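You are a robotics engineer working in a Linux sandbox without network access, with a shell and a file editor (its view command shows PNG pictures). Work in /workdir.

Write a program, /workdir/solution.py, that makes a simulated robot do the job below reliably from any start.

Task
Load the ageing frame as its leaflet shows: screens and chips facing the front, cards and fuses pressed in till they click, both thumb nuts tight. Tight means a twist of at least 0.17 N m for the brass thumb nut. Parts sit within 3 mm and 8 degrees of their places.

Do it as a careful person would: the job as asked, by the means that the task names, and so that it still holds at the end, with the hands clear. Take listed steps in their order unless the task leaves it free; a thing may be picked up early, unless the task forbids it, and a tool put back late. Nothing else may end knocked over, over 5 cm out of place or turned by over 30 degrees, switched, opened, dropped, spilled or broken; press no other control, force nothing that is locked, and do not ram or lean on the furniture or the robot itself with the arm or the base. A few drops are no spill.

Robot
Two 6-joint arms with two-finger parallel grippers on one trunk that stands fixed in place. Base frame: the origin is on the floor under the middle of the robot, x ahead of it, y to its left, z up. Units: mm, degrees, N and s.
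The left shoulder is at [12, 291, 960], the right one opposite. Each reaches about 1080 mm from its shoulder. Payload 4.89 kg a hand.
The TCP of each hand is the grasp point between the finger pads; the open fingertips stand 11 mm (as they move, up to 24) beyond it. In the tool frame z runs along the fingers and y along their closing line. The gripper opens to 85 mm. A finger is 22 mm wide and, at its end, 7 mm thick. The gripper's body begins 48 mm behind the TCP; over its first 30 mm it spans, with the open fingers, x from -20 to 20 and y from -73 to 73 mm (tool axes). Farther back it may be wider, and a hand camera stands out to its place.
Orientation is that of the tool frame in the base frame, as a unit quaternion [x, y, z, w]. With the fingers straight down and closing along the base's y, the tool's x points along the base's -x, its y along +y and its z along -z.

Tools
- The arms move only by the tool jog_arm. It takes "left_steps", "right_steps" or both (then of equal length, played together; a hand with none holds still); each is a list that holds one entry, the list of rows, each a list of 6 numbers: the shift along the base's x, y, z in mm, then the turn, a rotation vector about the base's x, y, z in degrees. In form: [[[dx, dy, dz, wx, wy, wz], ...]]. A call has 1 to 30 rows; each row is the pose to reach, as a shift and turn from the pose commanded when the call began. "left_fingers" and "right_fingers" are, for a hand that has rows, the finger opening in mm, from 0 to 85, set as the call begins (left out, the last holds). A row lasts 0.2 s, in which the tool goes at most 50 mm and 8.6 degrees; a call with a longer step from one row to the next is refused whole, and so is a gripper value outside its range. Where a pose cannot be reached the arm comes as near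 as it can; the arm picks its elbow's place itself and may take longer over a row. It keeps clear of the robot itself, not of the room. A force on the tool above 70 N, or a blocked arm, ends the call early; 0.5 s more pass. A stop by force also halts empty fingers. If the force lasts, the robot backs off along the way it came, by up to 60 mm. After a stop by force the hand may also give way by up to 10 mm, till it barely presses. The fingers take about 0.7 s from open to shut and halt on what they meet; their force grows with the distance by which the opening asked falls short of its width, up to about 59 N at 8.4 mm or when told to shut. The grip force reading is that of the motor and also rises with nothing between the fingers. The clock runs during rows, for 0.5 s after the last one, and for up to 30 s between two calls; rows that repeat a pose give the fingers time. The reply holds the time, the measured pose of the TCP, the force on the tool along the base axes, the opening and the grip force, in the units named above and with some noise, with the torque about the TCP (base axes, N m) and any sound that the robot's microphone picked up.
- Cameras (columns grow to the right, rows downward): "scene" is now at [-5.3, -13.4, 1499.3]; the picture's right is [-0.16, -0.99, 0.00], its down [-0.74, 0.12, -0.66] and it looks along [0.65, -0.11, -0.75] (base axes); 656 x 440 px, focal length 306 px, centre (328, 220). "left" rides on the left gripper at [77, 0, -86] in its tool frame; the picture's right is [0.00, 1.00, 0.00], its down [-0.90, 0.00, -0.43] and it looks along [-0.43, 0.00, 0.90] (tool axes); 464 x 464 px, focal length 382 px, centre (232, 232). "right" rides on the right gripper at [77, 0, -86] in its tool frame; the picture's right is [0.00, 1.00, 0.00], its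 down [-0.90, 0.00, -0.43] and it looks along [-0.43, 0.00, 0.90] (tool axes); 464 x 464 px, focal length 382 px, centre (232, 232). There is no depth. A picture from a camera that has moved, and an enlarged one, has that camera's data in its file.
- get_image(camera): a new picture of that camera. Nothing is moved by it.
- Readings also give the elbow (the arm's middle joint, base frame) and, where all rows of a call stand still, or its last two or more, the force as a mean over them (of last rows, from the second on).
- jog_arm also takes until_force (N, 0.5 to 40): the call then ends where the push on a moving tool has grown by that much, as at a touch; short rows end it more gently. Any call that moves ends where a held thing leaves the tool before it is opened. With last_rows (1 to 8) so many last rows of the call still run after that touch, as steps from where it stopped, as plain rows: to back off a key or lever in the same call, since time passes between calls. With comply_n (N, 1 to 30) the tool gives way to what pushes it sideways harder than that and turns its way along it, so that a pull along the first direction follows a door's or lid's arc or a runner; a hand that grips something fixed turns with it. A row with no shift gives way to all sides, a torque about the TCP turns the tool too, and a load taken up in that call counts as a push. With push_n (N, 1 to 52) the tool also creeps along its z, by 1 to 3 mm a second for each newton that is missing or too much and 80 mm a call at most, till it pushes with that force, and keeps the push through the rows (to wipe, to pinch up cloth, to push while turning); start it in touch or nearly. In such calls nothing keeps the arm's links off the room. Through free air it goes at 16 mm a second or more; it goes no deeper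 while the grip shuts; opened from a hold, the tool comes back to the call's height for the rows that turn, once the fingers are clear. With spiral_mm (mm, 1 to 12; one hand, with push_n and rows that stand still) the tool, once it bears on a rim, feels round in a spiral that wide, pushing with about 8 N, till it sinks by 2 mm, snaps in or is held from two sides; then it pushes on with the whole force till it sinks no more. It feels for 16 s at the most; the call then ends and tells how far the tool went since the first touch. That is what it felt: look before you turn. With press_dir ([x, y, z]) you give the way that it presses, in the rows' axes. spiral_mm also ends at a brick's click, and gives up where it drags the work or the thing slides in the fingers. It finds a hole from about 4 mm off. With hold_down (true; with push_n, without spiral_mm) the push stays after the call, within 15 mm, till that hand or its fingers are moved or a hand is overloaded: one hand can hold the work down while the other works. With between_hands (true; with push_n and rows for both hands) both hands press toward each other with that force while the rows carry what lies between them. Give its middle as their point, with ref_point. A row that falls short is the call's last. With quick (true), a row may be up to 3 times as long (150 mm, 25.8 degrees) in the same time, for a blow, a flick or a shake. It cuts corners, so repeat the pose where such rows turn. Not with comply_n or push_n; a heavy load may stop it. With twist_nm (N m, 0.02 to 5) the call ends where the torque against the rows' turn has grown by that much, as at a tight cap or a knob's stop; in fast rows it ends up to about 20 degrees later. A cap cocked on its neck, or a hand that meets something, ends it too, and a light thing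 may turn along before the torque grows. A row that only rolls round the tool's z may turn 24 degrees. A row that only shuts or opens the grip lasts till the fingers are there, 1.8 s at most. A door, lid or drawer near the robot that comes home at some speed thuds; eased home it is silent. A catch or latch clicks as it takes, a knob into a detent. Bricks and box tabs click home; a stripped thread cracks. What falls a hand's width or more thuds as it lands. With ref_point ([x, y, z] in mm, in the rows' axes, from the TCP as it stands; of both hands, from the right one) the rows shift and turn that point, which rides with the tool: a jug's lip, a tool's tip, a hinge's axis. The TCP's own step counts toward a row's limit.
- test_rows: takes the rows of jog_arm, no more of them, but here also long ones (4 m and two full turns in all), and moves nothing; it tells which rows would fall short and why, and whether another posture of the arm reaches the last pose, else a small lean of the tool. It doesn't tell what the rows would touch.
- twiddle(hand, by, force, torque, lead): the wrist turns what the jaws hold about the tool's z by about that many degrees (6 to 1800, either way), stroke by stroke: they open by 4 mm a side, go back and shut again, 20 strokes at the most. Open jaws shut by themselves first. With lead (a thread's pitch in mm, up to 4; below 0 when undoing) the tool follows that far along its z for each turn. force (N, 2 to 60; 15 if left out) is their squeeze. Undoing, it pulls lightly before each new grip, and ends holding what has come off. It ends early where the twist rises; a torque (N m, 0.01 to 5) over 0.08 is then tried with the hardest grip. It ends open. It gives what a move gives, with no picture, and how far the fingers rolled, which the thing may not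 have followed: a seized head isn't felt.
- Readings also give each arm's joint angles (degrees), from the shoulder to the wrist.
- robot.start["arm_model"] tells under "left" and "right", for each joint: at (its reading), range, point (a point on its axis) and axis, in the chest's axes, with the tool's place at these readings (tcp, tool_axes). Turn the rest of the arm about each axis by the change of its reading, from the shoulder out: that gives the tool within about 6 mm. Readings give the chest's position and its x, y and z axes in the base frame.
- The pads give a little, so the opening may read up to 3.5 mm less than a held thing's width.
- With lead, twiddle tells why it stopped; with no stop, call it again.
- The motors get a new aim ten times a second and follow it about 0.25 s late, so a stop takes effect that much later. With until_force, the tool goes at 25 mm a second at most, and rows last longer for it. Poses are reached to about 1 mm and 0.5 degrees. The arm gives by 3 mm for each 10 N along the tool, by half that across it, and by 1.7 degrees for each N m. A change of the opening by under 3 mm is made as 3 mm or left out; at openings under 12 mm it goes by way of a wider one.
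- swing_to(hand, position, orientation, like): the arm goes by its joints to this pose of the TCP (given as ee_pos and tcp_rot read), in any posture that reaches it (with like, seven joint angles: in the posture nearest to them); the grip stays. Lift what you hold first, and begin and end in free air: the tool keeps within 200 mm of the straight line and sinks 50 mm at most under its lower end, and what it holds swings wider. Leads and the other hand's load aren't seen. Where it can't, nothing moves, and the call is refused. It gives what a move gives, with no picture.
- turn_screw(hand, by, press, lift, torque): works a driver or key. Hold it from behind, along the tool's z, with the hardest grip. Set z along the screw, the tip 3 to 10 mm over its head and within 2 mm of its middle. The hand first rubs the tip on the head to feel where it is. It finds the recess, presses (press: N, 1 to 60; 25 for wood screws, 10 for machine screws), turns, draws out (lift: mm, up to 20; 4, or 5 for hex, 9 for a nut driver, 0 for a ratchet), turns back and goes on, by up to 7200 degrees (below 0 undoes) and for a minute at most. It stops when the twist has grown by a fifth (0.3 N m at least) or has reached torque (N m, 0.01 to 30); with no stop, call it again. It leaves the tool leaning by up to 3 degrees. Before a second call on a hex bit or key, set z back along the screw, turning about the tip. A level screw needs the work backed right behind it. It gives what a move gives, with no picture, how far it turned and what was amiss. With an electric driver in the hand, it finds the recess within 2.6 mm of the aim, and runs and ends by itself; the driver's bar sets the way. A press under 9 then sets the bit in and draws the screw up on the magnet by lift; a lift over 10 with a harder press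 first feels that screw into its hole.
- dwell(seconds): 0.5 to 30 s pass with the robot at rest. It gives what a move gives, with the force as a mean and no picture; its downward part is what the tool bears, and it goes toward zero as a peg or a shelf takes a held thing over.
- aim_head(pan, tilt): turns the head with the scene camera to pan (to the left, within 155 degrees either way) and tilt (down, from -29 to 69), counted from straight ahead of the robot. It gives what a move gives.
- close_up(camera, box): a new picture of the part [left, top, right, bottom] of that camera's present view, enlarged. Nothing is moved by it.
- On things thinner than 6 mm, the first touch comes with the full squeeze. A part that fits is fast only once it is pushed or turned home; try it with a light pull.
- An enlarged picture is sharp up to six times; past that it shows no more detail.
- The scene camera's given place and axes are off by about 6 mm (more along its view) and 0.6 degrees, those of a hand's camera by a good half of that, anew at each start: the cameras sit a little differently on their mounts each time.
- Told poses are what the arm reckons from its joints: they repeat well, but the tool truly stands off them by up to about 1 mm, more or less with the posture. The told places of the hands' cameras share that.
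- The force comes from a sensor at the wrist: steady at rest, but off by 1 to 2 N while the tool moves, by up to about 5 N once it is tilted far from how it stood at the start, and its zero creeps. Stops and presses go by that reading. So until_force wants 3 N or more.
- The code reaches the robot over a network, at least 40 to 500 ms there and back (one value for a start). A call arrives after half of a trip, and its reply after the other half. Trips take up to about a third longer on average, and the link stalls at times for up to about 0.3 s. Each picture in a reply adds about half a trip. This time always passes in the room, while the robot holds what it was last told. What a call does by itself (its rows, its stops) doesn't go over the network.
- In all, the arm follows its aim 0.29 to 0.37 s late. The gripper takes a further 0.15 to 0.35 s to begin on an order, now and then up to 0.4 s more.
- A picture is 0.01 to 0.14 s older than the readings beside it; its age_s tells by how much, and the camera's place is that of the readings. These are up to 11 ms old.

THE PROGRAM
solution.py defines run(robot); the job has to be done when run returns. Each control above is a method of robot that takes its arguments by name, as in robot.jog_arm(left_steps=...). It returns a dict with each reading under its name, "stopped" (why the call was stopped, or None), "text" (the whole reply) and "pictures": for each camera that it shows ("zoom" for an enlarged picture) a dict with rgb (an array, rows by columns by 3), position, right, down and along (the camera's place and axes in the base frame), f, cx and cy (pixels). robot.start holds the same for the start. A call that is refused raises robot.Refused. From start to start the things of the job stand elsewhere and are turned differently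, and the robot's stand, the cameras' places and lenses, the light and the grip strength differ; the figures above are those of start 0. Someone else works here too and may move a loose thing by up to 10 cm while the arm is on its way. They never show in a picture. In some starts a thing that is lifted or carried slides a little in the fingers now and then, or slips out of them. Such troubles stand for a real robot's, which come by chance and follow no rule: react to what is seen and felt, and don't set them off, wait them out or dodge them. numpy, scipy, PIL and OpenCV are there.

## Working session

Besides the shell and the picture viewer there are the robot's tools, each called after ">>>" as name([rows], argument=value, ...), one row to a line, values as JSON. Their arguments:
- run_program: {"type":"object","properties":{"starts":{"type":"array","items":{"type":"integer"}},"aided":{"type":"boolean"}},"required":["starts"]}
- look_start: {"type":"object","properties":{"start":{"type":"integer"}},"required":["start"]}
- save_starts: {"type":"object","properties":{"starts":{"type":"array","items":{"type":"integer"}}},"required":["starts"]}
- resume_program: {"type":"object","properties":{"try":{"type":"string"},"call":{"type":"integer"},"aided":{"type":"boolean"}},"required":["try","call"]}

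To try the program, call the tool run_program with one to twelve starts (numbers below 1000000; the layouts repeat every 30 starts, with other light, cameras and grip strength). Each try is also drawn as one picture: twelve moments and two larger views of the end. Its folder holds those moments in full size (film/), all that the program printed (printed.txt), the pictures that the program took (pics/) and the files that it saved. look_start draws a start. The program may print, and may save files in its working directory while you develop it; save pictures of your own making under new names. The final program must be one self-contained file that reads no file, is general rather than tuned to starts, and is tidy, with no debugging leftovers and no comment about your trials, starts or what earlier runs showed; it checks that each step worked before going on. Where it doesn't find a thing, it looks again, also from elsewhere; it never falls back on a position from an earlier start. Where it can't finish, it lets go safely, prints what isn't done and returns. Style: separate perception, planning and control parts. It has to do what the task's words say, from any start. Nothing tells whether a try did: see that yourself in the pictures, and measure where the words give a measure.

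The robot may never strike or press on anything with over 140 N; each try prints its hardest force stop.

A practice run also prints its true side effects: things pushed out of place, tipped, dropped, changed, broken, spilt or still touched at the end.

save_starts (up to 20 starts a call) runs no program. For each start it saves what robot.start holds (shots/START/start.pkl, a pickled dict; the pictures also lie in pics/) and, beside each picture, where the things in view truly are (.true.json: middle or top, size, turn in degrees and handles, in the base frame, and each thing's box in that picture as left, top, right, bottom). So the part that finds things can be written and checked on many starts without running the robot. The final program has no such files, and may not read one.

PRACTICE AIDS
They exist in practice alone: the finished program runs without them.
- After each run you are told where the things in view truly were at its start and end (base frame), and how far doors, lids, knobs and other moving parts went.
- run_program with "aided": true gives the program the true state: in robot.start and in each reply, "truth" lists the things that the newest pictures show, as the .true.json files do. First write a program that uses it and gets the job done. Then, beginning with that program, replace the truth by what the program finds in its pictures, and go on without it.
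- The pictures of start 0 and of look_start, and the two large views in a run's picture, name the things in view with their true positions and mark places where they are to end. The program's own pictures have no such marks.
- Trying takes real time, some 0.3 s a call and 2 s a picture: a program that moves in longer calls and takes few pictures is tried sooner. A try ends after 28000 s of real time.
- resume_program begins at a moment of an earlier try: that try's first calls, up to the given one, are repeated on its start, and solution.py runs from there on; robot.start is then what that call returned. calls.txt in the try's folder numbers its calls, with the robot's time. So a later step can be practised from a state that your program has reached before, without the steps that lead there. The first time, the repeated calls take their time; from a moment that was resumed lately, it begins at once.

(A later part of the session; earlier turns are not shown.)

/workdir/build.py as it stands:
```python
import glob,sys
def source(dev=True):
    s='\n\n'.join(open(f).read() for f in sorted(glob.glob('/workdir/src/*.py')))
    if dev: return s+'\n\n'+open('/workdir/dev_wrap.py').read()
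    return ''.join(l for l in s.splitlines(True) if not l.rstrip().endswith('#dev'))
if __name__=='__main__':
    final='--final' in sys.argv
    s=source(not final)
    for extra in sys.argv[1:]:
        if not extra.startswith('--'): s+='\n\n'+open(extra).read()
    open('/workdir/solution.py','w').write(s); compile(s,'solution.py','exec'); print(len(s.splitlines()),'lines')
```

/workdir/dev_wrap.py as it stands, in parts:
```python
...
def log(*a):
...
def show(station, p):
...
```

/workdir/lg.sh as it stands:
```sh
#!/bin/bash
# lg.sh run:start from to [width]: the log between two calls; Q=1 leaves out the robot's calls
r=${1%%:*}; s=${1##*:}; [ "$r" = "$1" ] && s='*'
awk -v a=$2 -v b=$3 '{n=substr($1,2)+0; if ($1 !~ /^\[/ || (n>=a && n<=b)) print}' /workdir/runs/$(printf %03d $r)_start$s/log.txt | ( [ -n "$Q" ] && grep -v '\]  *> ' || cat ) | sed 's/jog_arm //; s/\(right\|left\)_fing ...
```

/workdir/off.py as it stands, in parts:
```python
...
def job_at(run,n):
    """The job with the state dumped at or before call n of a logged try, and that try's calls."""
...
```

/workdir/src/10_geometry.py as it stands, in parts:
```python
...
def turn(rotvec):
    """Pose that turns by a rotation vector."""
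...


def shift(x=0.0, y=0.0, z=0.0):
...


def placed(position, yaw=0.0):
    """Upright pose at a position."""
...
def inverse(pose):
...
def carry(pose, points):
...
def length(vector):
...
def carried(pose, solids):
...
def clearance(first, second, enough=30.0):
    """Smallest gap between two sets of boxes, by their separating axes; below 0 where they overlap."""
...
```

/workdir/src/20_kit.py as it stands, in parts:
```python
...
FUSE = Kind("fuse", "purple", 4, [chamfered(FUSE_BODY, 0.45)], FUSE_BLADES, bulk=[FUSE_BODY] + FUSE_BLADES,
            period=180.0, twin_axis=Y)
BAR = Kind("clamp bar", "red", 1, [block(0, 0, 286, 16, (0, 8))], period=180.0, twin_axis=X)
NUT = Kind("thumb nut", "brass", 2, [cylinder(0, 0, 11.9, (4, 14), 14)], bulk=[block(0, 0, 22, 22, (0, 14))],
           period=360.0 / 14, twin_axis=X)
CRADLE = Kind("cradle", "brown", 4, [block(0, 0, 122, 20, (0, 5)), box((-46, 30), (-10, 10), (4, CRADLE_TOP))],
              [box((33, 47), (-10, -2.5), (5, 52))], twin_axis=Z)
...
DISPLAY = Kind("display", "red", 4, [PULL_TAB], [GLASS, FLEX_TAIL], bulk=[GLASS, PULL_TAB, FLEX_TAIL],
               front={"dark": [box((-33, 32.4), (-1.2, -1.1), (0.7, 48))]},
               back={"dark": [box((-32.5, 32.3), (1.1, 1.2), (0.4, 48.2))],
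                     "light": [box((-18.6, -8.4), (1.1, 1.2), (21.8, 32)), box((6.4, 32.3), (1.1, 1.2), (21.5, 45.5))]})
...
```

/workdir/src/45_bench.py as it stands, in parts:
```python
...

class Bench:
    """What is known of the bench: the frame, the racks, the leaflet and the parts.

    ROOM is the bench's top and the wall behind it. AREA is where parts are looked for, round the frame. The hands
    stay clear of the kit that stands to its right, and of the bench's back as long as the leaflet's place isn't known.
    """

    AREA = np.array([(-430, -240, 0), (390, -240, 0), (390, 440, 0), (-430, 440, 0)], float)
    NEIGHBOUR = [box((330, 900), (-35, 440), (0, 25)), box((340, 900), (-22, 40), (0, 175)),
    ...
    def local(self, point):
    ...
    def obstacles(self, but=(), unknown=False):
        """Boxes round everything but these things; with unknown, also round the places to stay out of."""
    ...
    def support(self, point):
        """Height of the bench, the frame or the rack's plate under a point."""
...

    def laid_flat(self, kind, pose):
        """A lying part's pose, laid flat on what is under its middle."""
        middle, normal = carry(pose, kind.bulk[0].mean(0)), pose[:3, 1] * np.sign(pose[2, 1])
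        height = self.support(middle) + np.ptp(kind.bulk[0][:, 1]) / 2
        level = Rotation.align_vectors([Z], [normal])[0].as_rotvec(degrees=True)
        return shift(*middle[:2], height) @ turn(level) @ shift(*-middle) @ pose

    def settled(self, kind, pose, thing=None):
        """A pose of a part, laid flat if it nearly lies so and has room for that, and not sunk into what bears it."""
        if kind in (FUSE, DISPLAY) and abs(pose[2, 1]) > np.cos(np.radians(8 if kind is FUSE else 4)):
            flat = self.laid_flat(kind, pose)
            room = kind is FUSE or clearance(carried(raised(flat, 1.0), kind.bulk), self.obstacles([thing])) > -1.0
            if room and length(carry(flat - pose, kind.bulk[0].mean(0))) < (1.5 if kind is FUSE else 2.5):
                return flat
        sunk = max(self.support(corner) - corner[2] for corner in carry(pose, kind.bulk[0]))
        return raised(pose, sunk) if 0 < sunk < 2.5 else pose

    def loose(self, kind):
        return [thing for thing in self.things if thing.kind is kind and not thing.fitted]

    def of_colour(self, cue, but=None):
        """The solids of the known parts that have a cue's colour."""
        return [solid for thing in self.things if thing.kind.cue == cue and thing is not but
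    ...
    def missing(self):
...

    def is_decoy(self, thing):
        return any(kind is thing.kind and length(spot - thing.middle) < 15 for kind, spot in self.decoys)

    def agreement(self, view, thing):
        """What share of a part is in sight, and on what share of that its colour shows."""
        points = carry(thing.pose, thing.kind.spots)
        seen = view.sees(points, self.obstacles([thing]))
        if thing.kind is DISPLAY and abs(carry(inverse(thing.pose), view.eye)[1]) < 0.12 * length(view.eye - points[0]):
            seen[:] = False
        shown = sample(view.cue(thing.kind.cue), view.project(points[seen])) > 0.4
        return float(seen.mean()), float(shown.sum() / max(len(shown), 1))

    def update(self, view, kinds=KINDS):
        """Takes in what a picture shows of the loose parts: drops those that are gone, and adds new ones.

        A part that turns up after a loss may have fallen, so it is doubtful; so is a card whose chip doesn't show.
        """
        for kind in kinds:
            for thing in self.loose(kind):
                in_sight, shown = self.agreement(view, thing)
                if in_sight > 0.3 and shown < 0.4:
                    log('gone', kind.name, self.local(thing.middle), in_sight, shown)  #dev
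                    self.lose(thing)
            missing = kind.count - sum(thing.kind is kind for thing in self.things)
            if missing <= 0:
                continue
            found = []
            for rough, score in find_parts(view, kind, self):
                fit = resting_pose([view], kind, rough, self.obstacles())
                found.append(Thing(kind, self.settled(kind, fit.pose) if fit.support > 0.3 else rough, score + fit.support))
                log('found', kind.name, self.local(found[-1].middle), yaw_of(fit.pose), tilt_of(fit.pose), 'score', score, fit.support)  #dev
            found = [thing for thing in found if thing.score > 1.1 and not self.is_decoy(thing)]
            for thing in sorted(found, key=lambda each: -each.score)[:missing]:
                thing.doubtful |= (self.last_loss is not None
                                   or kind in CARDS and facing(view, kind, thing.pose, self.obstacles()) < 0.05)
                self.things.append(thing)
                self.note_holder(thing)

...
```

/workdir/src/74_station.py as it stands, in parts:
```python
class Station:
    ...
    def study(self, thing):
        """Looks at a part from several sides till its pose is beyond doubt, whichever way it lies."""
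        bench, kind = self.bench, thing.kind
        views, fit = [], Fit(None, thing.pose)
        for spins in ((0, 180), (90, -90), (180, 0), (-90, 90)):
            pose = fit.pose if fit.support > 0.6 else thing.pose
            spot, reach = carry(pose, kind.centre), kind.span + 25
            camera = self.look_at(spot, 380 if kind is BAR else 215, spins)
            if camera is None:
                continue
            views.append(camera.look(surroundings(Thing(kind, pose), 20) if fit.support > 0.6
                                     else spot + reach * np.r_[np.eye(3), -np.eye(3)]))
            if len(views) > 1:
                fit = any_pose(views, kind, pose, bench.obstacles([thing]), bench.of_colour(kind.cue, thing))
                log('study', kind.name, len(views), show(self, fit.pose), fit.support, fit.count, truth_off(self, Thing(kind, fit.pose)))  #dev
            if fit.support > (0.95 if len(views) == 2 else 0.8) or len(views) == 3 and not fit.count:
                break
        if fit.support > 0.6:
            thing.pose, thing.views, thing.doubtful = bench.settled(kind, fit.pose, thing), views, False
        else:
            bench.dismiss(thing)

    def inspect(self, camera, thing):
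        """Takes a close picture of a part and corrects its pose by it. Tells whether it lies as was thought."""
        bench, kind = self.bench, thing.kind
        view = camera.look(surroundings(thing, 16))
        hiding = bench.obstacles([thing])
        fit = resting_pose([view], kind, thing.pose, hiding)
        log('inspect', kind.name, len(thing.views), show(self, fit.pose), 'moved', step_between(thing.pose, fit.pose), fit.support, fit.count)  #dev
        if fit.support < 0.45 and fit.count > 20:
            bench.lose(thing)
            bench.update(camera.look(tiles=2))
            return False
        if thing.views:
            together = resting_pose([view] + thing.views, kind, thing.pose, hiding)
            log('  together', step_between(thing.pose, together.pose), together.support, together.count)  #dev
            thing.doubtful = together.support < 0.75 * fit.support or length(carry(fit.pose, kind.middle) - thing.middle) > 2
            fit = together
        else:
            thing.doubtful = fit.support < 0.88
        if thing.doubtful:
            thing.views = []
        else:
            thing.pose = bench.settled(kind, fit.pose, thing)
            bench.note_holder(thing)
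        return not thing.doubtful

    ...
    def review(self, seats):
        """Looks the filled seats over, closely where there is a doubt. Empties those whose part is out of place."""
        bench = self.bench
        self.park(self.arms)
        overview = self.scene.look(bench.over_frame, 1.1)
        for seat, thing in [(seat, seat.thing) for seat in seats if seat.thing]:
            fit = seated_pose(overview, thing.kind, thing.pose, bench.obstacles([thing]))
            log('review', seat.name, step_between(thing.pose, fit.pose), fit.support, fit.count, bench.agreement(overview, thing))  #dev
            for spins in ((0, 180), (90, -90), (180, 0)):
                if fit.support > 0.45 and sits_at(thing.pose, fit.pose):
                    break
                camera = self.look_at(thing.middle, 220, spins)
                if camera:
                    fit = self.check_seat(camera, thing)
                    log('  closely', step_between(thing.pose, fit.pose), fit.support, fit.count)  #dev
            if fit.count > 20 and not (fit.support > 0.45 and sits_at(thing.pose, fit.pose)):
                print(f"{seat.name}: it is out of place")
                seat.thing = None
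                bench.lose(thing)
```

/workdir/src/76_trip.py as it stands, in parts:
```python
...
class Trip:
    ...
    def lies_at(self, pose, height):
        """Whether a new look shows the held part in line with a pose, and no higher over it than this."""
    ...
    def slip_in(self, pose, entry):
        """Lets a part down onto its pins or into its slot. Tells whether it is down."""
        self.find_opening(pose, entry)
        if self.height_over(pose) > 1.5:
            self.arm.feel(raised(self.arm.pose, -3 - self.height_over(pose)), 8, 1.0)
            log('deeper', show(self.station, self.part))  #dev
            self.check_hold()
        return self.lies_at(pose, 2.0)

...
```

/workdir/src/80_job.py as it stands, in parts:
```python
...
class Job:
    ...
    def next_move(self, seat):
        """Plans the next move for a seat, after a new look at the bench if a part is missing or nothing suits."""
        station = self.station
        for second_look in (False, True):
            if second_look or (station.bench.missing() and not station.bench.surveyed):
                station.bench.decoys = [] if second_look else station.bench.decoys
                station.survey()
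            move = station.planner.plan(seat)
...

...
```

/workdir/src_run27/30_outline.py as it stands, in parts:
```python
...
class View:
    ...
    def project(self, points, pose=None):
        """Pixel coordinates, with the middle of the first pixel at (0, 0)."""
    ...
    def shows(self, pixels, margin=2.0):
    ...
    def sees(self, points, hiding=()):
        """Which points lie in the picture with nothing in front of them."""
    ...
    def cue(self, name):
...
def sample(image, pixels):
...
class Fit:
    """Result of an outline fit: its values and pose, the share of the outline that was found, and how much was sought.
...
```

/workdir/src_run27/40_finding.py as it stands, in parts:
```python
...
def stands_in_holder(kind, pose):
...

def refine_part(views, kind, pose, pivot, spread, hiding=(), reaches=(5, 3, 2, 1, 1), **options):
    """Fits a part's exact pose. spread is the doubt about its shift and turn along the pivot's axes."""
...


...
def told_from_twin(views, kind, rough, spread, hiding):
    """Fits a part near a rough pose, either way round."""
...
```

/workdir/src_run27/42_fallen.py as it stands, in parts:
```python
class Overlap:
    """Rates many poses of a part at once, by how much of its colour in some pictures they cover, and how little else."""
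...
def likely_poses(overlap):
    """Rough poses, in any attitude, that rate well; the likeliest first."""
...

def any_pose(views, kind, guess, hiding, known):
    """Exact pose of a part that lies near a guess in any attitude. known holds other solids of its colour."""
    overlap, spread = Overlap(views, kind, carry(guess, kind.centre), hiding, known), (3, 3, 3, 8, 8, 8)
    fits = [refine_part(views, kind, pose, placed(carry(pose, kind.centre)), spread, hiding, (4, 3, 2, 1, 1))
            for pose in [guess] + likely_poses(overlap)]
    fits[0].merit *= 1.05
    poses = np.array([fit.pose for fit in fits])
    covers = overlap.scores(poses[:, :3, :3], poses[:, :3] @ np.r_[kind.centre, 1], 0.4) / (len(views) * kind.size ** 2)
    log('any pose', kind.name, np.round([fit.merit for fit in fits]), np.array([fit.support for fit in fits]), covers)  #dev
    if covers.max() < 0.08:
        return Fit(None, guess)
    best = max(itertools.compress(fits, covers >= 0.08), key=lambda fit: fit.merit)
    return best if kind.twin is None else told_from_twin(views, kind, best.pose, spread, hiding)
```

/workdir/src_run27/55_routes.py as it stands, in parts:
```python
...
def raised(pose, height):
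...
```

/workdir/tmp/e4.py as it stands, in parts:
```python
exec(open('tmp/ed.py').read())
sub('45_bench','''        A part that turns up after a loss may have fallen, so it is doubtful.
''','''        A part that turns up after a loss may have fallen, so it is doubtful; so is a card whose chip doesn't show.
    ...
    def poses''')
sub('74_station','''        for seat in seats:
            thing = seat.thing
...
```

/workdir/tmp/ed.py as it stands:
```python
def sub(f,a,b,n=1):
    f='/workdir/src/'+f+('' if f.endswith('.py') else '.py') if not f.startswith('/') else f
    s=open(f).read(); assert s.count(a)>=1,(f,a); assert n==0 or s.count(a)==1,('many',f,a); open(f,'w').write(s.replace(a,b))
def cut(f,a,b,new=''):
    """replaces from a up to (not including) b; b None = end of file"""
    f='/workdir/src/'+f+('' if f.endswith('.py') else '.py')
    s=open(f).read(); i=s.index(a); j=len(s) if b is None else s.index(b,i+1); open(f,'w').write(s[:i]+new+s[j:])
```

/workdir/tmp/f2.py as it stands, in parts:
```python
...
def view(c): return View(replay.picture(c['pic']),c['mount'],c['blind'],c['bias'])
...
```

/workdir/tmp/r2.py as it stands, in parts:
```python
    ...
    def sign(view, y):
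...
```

View /workdir/tmp/a.png

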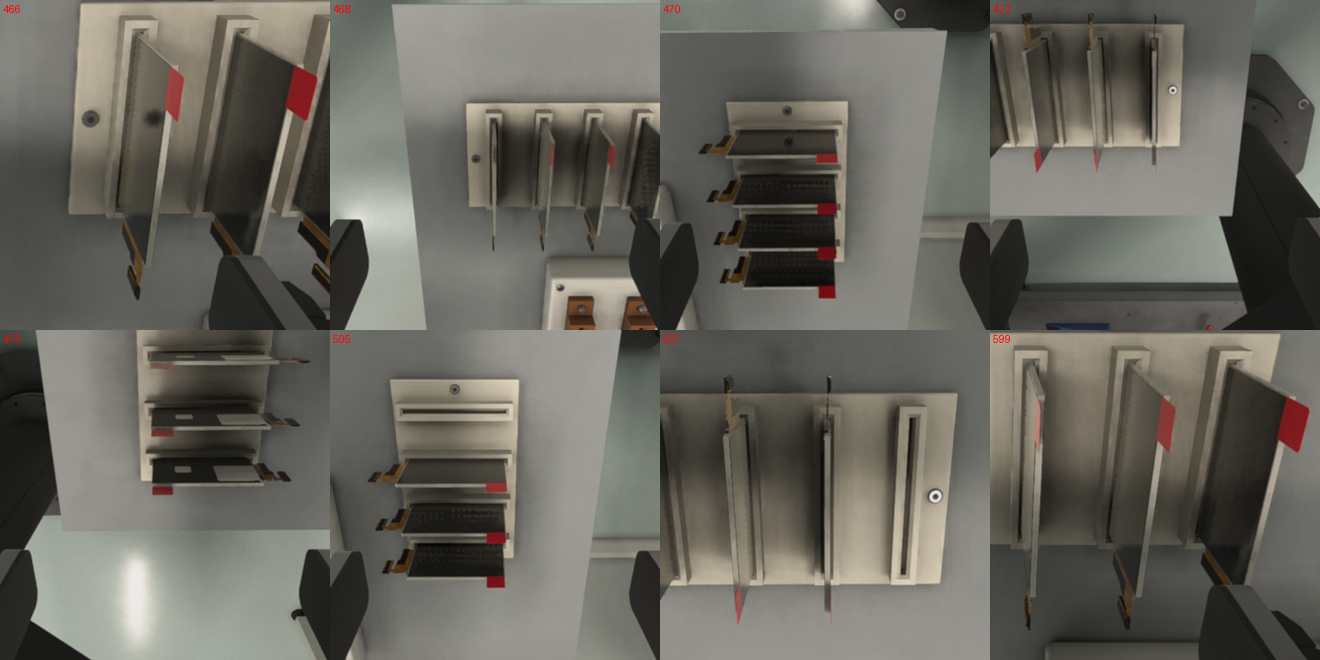

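```bash
cd /workdir && n=$(grep  "MOVE cradle 3" runs/028_start66/log.txt | head -1 | sed 's/^\[\([0-9]*\) .*/\1/'); Q=1 ./lg.sh 28:66 $n $((n+45)) 170 | grep -v "settle\|as taken\|slid" | head -24; for s in 66 72 74; do grep -B3 "slipped" runs/028_start$s/log.txt | grep "left the tool\|MISHAP" | cut -c1-170; done; cat tmp/t25.py
```

```text
[431 1172s] seated [-67.99 -21. -0.1 0.01 0.17 0.18] 0.99 (([-67.34 -21.35 26.29], (768, 820), -45, 0))
[431 1172s] MOVE cradle 3 seat right ((0, 0, 9), 0, 0, 4, , ) 0.34 from [-240.55 130.05 -27.98 0.01 0.02 -5.9 ]
[433 1176s] facing cradle -1.22 1 0.83 ((-3.12, -4.34))
[433 1176s] inspect cradle 0 [-242.11 130.64 -28.01 -0.01 0.02 -5.92] moved [-0.69 1.52 -0.02 -0.01 0.01 -0.02] 1 165
[440 1189s] take -0.33 20 [ 0.17 -0.17 -0.43] [ 0.22 -0.08 -0.09]
[444 1196s] in hand [-0.01 0. 3.69 -0.12 -0.78 0.17 -0.05 -0. 0.17 0. ] 0.98 105 truth (([ 1.6 0.5 -6.2], 2, 0, (775, 831)))
[446 1204s] above [ 67.85 -69.12 16.14 -0.02 0.08 -0.18]
[448 1208s] contact [ 68.23 -68.7 4.74 0.11 -0.24 -0.18]
[449 1209s] deeper [ 68.22 -68.56 4.43 0.09 -0.5 -0.39]
[451 1209s] in hand [ 0.02 0. 0.03 -0.11 -0. 0.09 0.05 -0. 0.21 -0.01] 0.96 105 truth (([ 1.1 -0.3 -2.1], 2, 1, (768, 824)))
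[451 1209s] lies at [ 0.46 0.19 4.41 -0.21 -0.5 -0.48]
[454 1215s] in hand [ 0.07 0. 0.04 -0.11 -0.04 0.11 -0.04 0. 0.21 -0.04] 0.95 105 truth (([ 1.3 -0.5 -2.5], 2, 0, (779, 836)))
[457 1223s] above [ 67.06 -69.59 16.27 -0.11 -0.1 0.13]
[459 1227s] contact [ 67.6 -69.08 4.87 -0.09 -0.46 -0.02]
[460 1228s] deeper [ 67.67 -69.01 4.77 -0.09 -0.46 -0.02]
[462 1228s] in hand [ 0.05 -0. 0.05 -0.04 -0.04 -0.03 0.13 0. 0.12 -0.07] 0.95 105 truth (([ 1.6 0.1 -2.5], 2, 0, (768, 824)))
[462 1228s] lies at [-0.27 0.26 4.72 -0.39 -0.32 0.01]
[465 1234s] in hand [-0.08 0. 0.02 -0.06 -0.05 0.05 0.11 -0.01 0.24 -0.01] 0.97 105 truth (([ 1.7 0.4 -1.6], 2, 0, (779, 836)))
[467 1241s] above [ 68.12 -69.01 15.71 0.26 0.04 0.11]
[469 1245s] contact [ 68.15 -69.04 4.5 0.33 -0.42 0. ]
[470 1247s] deeper [ 68.23 -68.78 4.51 0.28 -0.32 -0.04]
[472 1247s] in hand [-0.03 0. 0.02 -0.05 0.01 0.05 0.07 -0.01 0.17 0. ] 0.95 105 truth (([ 1.7 -0.7 -2.2], 2, 0, (768, 824)))
[472 1247s] lies at [ 0.35 -0.02 4.49 0.02 -0.46 -0.09]
[475 1252s] in hand [-0.02 0. -0. -0.08 0.03 0.06 0.1 -0.01 0.31 0.1 ] 0.98 105 truth (([ 1.3 0.5 -2.1], 2, 0, (779, 835)))
[329 668s]   > jog_arm r 16 {} [ 491.9 -204.5  874.4] F [-0.9  0.4 -0.3] M [-0.03 -0.1   0.01] w 0.00 g 37.10 stopped in row 5 (right hand): the held thing left the tool;
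[330 669s] MISHAP thumb nut 1 it slipped out of the fingers
[592 1498s]   > jog_arm r 16 {} [406.2 -55.6 870.4] F [-0.6  0.6 -1. ] M [-0.09 -0.08  0.  ] w 0.00 g 34.20 stopped in row 4 (right hand): the held thing left the tool; t
[593 1499s] MISHAP display 2 it slipped out of the fingers
[290 780s]   > jog_arm r 5 {} [ 667.1 -365.8  781.9] F [ 0.6 -0.2 -0.4] M [0.02 0.09 0.  ] w 0.00 g 42.00 stopped in row 5 (right hand): the held thing left the tool; the
[291 781s] MISHAP thumb nut 2 it slipped out of the fingers
[298 588s]   > jog_arm r 18 {} [ 659.7 -180.7  880.6] F [-0.3 -0.7  0.2] M [ 0.1  -0.04 -0.02] w 0.00 g 48.60 heard: thud | stopped in row 10 (right hand): the held thing
[299 590s] MISHAP thumb nut 1 it slipped out of the fingers
[459 1285s]   > jog_arm r 30 {} [688.1  99.8 868.6] F [ 0.   0.  -0.2] M [-0.02 -0.01 -0.01] w 0.00 g 47.50 heard: thud | stopped in row 12 (right hand): the held thing l
[460 1287s] MISHAP cradle 3 it slipped out of the fingers
exec(open('off.py').read())
import time
ims=[]; DEV['echo']=len(sys.argv)>4
for c in drop_cases(sys.argv[1],sys.argv[2]):
    job,st,S,V=drop_views(c); t=c['truth']; k=c['kind']; b=st.bench
    if len(V)<2: continue
    V=V[:int(sys.argv[3])]
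    known=[s for x in b.things if x.kind.cue==k.cue for s in carried(x.pose,x.kind.coloured)]
    hid=b.obstacles(); spot=c['spot']
    if k is DISPLAY:
        v=V[0]; m=(v.cue('red')>.5)&~ndimage.binary_dilation(v.silhouette(known),iterations=4); lab,n=ndimage.label(m)
        if n: j=np.argmax(np.bincount(lab.ravel())[1:])+1; spot=v.on_plane(np.argwhere(lab==j).mean(0)[::-1],t['centre'][2])
    t0=time.time(); f=any_pose(V,k,shift(*spot-k.centre),hid,known)
    pts=np.concatenate(k.bulk); mid=carry(f.pose,(pts.min(0)+pts.max(0))/2)
    print(c['run'],k.name,'off',(mid-t['centre']).round(1),'tilt',round(tilt_of(f.pose@turn(X*-90*(k is DISPLAY)))),t['tilt'],'sup %.2f %d'%(f.support,f.count),'%.1f'%(time.time()-t0))
    for v in V[:2]: ims.append(label(crop(v,[(carried(f.pose,k.bulk),(0,255,255)),(carried(f.pose,[CARD_CHIP-(0,2,0)]*(k in CARDS)),(255,255,0))],carry(f.pose,pts),200),c['run']))
grid(ims,10)
```

```bash
cd /workdir && cat > tmp/e5.py <<'E'
exec(open('tmp/ed.py').read())
cut('42_fallen','def any_pose(',None,'''def any_pose(views, kind, guess, hiding, known):
    """Exact pose of a part that lies near a guess in any attitude. known holds other solids of its colour."""
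    spread = (3, 3, 3, 8, 8, 8)

    def best_of(poses):
        fits = [refine_part(views, kind, pose, placed(carry(pose, kind.centre)), spread, hiding, (4, 3, 2, 1, 1))
                for pose in poses]
        log('any pose', kind.name, np.round([fit.merit for fit in fits]), np.array([fit.support for fit in fits]), [int(is_plausible(fit.pose)) for fit in fits])  #dev
        return max((fit for fit in fits if is_plausible(fit.pose)), key=lambda fit: fit.merit, default=Fit(None, guess))

    def is_plausible(pose):
        in_sight, shown = np.transpose([colour_shown(view, kind, pose, hiding) for view in views])
        is_known = any(length(carry(pose, kind.badge[0].mean(0)) - solid.mean(0)) < 6 for solid in known)
        return in_sight @ shown > 0.2 + 0.4 * in_sight.sum() and not is_known

    best = best_of([guess])
    if best.support < 0.88 or best.count < 50:
        best = best_of([guess] + likely_poses(Overlap(views, kind, carry(guess, kind.centre), hiding, known)))
    return best if kind.twin is None or not best.count else told_from_twin(views, kind, best.pose, spread, hiding)
''')
sub('40_finding','def refine_part(','''def colour_shown(view, kind, pose, hiding):
    """What share of a part is in sight, and on what share of that its colour shows."""
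    points = carry(pose, kind.spots)
    seen = view.sees(points, hiding)
    if kind is DISPLAY and abs(carry(inverse(pose), view.eye)[1]) < 0.12 * length(view.eye - points[0]):
        seen[:] = False
    shown = sample(view.cue(kind.cue), view.project(points[seen])) > 0.4
    return float(seen.mean()), float(shown.sum() / max(len(shown), 1))


def refine_part(''')
cut('45_bench','    def agreement(','    def update(','')
sub('45_bench','self.agreement(view, thing)','colour_shown(view, kind, thing.pose, self.obstacles([thing]))')
sub('74_station',', bench.agreement(overview, thing))  #dev',')  #dev')
cut('45_bench','    def laid_flat(','    def loose(','''    def settled(self, kind, pose, thing=None):
        """A part's pose, set square on what bears it if it nearly rests so and has room for that; else just not sunk in."""
        axis = int(np.argmax(np.abs(pose[2, :3])))
        level = Rotation.align_vectors([Z], [pose[:3, axis] * np.sign(pose[2, axis])])[0].as_rotvec(degrees=True)
        middle = carry(pose, kind.bulk[0].mean(0))
        square = shift(*middle) @ turn(level) @ shift(*-middle) @ pose
        rise = self.support(middle) - np.concatenate(carried(square, kind.bulk))[:, 2].min()
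        if (length(level) < SETTLING_ANGLES.get(kind, 0) and abs(rise) < (1.5 if kind is FUSE else 2.5)
                and not stands_in_holder(kind, pose)
                and (kind is FUSE or clearance(carried(raised(square, rise + 1), kind.bulk), self.obstacles([thing])) > -1)):
            return raised(square, rise)
        sunk = max(self.support(corner) - corner[2] for corner in carry(pose, kind.bulk[0]))
        return raised(pose, sunk) if 0 < sunk < 2.5 else pose

''')
sub('45_bench','class Bench:','''SETTLING_ANGLES = {FUSE: 8.0, DISPLAY: 4.0, BAR: 15.0, CRADLE: 5.0, NUT: 12.0}


class Bench:''')
sub('45_bench','''    def is_decoy(''','''    def forget(self, kind):
        """Forgets all about the loose parts of a kind, so that they are looked for afresh."""
        self.things = [thing for thing in self.things if thing.fitted or thing.kind is not kind]
        self.decoys = []

    def is_decoy(''')
sub('80_job','''            if second_look or (station.bench.missing() and not station.bench.surveyed):
                station.bench.decoys = [] if second_look else station.bench.decoys
''','''            if second_look:
                station.bench.forget(seat.kind)
            if second_look or (station.bench.missing() and not station.bench.surveyed):
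''')
sub('74_station','thing.doubtful = fit.support < 0.88','thing.doubtful = fit.support < (0.65 if kind in (BAR, DISPLAY) else 0.87)')
sub('74_station','- thing.middle) > 2\n','- thing.middle) > 3\n')
sub('74_station','''        if fit.support > 0.6:
            thing.pose, thing.views''','''        if fit.support > 0.7:
            thing.pose, thing.views''')
sub('74_station','(0.95 if len(views) == 2 else 0.8)','(0.88 if len(views) == 2 and kind is DISPLAY else 0.95 if len(views) == 2 else 0.8)')
sub('76_trip','return self.lies_at(pose, 2.0)','return self.lies_at(pose, min(entry - 2.5, 5.5))')
E
python3 tmp/e5.py; grep -n "laid_flat\|agreement" src/*.py; cat > tmp/t34.py <<'E'
exec(open('off.py').read())
def redo(run,n0,calls,kind,place):
    job,st,S=job_at(run,n0); b=st.bench
    th=min(b.loose(kind),key=lambda t:length(b.local(t.pose[:3,3])-place))
    V=[seen(st,S,n) for n in calls]
    for k in range(2,len(V)+1):
        f=any_pose(V[:k],kind,th.pose,b.obstacles([th]),b.of_colour(kind.cue,th)); print(run,k,show(st,b.settled(kind,f.pose,th)),round(f.support,2),f.count)
redo('28:75',466,(468,470,472,475),DISPLAY,(-239,-138,-24))
redo('28:75',501,(503,505,507,510),DISPLAY,(-239,-104,-24))
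redo('28:66',584,(600,602),DISPLAY,(-239,-104,-24))
redo('28:65',267,(269,271),BAR,(19,177,-28))
redo('28:65',296,(304,306),BAR,(19,177,-28))
E
python3 tmp/t34.py 2>&1 | cut -c1-200 | grep -v facing; python3 tmp/t25.py 026 display 2 | cut -c1-120
```

```text
[0 0s] any pose display [43.] [0.99] (1)
28:75 2 [-240.19 -138.37  -23.76   -0.49    0.34    0.43] 0.99 77.0
[0 0s] any pose display [43.] [0.99] (1)
28:75 3 [-240.19 -138.37  -23.76   -0.49    0.34    0.43] 0.99 77.0
[0 0s] any pose display [105.] [0.92] (1)
28:75 4 [-239.85 -138.54  -23.77    0.15   -0.09    0.14] 0.92 212.0
[0 0s] any pose display [39.] [0.89] (1)
28:75 2 [-239.73 -103.33  -23.89    0.82   -0.07    0.06] 0.89 76.0
[0 0s] any pose display [39.] [0.89] (1)
28:75 3 [-239.73 -103.33  -23.89    0.82   -0.07    0.06] 0.89 76.0
[0 0s] any pose display [144.] [0.92] (1)
28:75 4 [-239.67 -104.46  -23.78    0.19   -0.01    0.13] 0.92 294.0
[0 0s] any pose display [42.] [0.99] (1)
28:66 2 [-238.62 -103.49  -23.59    2.79   -0.5     0.12] 0.99 75.0
[0 0s] any pose clamp bar [135.] [1.] (1)
28:65 2 [ 19.64 177.73 -28.    -0.     0.     6.05] 1.0 236.0
[0 0s] any pose clamp bar [69.] [0.99] (1)
28:65 2 [  2.67 146.26 -28.     0.    -0.    -0.27] 0.99 123.0
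026:31 display off [-0.4 -0.6 -1.2] tilt 12 11 sup 0.89 749 4.2
026:32 display off [ 0.3 -0.2 -1. ] tilt 19 19 sup 0.92 740 5.0
026:33 display off [ 0.1 -0.5 -1.1] tilt 123 122 sup 0.96 361 3.8
026:34 display off [ 0.1 -0.6 -0.2] tilt 44 44 sup 0.86 734 4.2
026:36 display off [ 0.5 -0.3 -0.9] tilt 140 140 sup 0.98 454 3.9
026:37 display off [-0.6  0.4 -0.7] tilt 9 9 sup 0.87 771 4.4
026:38 display off [ 0.9 -0.1 -1.2] tilt 169 169 sup 0.99 501 3.0
026:39 display off [ 0.1 -0.3 -1.1] tilt 0 0 sup 0.92 805 4.4
026:40 display off [-0.3  0.5 -0.4] tilt 22 22 sup 0.88 711 4.8
026:41 display off [-0.3 -0.3 -0.6] tilt 1 0 sup 0.89 606 5.3
```

```bash
cd /workdir && python3 build.py && wc -l solution.py && ls runs | tail -15
```

```text
2559 lines
2559 solution.py
027_start45
027_start46
027_start47
028_start60
028_start64
028_start65
028_start66
028_start67
028_start69
028_start70
028_start72
028_start73
028_start74
028_start75
028_start76
```

```bash
cd /workdir && cat src/80_job.py
```

```text
# ======================================================================================================
# The job
# ======================================================================================================

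class Job:
    MOVES_PER_SEAT = 24

    def __init__(self, robot):
        self.station = Station(robot)
        self.seats = leaflet_steps()

    def next_move(self, seat):
        """Plans the next move for a seat, after a new look at the bench if a part is missing or nothing suits."""
        station = self.station
        for second_look in (False, True):
            if second_look:
                station.bench.forget(seat.kind)
            if second_look or (station.bench.missing() and not station.bench.surveyed):
                station.survey()
            move = station.planner.plan(seat)
            for thing in [move.thing] if move else station.bench.loose(seat.kind):
                if thing.doubtful:
                    station.study(thing)
                    return None
            if move:
                return move
        raise Trouble(f"no part for {seat.name} was found within reach")

    def work_on(self, seat):
        """Makes one move for a seat. Where things keep going wrong, it looks the frame and the bench over again."""
        seat.moves += 1
        if seat.moves > self.MOVES_PER_SEAT:
            raise Trouble(f"{seat.name} couldn't be fitted")
        dump_state(self)  #dev
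        move = self.next_move(seat)
        dump_state(self)  #dev
        try:
            if move:
                log('MOVE', seat.name, 'seat' if move.seat else ('rest', show(self.station, move.target)), move.arm.side, move.grip.label, move.cost, 'from', show(self.station, move.thing.pose))  #dev
                Trip(self.station, move).run()
        except Mishap as mishap:
            print(f"{seat.name}: {mishap}")
            log('MISHAP', seat.name, str(mishap))  #dev
            seat.mishaps += 1
            if seat.mishaps % 3 == 0:
                self.station.review(self.seats)
                self.station.survey()

    def undone(self):
        return [seat for seat in self.seats if not seat.thing]

    def run(self):
        try:
            if self.station.bench is None:
                self.station.set_up()
            while self.undone():
                self.work_on(self.undone()[0])
                if not self.undone():
                    self.station.review(self.seats)
        finally:
            self.station.park(self.station.arms)


def run(robot):
    robot = Logged(robot)  #dev
    job = Job(robot)
    try:
        job.run()
    except (Trouble, robot.Refused) as trouble:
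        print(f"Stopped: {trouble}")
        log('STOPPED', str(trouble))  #dev
    undone = [seat.name for seat in job.undone()]
    print("Not done: " + ", ".join(undone) if undone else "The frame is loaded.")
```

```bash
cd /workdir && time python3 tmp/t25.py 026 card,cradle,fuse 3 2>&1 | tail -40
```

```text
026:31 green driver card off [-0.6  0.1 -1.6] tilt 5 5 sup 0.95 360 5.7
026:31 cradle off [-0.  -0.6 -2.2] tilt 91 91 sup 0.92 493 4.9
026:31 fuse off [-0.3  0.3 -1.2] tilt 23 23 sup 1.00 349 4.8
026:32 green driver card off [ 0.5  5.7 -5.2] tilt 0 3 sup 0.00 0 4.6
026:32 fuse off [ 0.6  0.6 -0.4] tilt 2 0 sup 1.00 371 4.8
026:33 fuse off [-0.9 -0.1 -1.6] tilt 85 90 sup 1.00 378 5.5
026:33 cradle off [-0.4 -0.1 -1.1] tilt 78 77 sup 0.91 511 3.9
026:34 cradle off [-0.1 -0.4 -0.3] tilt 91 91 sup 0.92 512 5.0
026:34 fuse off [ 0.3 -0.5 -0.3] tilt 88 90 sup 1.00 384 6.1
026:36 fuse off [ 0.4 -0.2 -0.1] tilt 180 180 sup 0.90 319 5.1
026:36 green driver card off [-5.2 -5.8 -3.3] tilt 0 3 sup 0.00 0 5.5
026:36 cradle off [-0.1  0.3 -0.5] tilt 0 0 sup 1.00 563 4.7
026:37 fuse off [-0.2  0.5 -1.5] tilt 2 1 sup 1.00 367 5.7
026:37 cradle off [-0.4 -0.1 -1.1] tilt 90 90 sup 0.78 504 5.4
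026:38 cradle off [ 0.6  0.2 -0.2] tilt 0 0 sup 1.00 568 5.7
026:38 blue pattern card off [ 0.7 -0.3 -0.7] tilt 86 85 sup 0.92 747 6.4
026:39 cradle off [ 0.   0.4 -1. ] tilt 91 91 sup 0.83 508 5.6
026:39 green driver card off [-0.9  0.2 -2. ] tilt 103 102 sup 0.96 637 6.1
026:40 cradle off [-0.1  0.  -0.2] tilt 67 67 sup 0.97 501 5.8
026:40 fuse off [-0.1  0.2 -1.2] tilt 86 90 sup 1.00 376 5.7
026:40 green driver card off [-0.4  0.3 -0.5] tilt 5 5 sup 0.98 458 6.3
026:41 cradle off [ 0.  -0.7 -1.4] tilt 90 89 sup 0.92 506 5.9
026:41 green driver card off [ 2.5  5.7 -3. ] tilt 0 3 sup 0.00 0 4.2
026:41 fuse off [ 0.1  0.2 -1. ] tilt 90 87 sup 0.99 361 5.8
real	2m17.600s
user	2m15.158s
sys	0m1.700s
```

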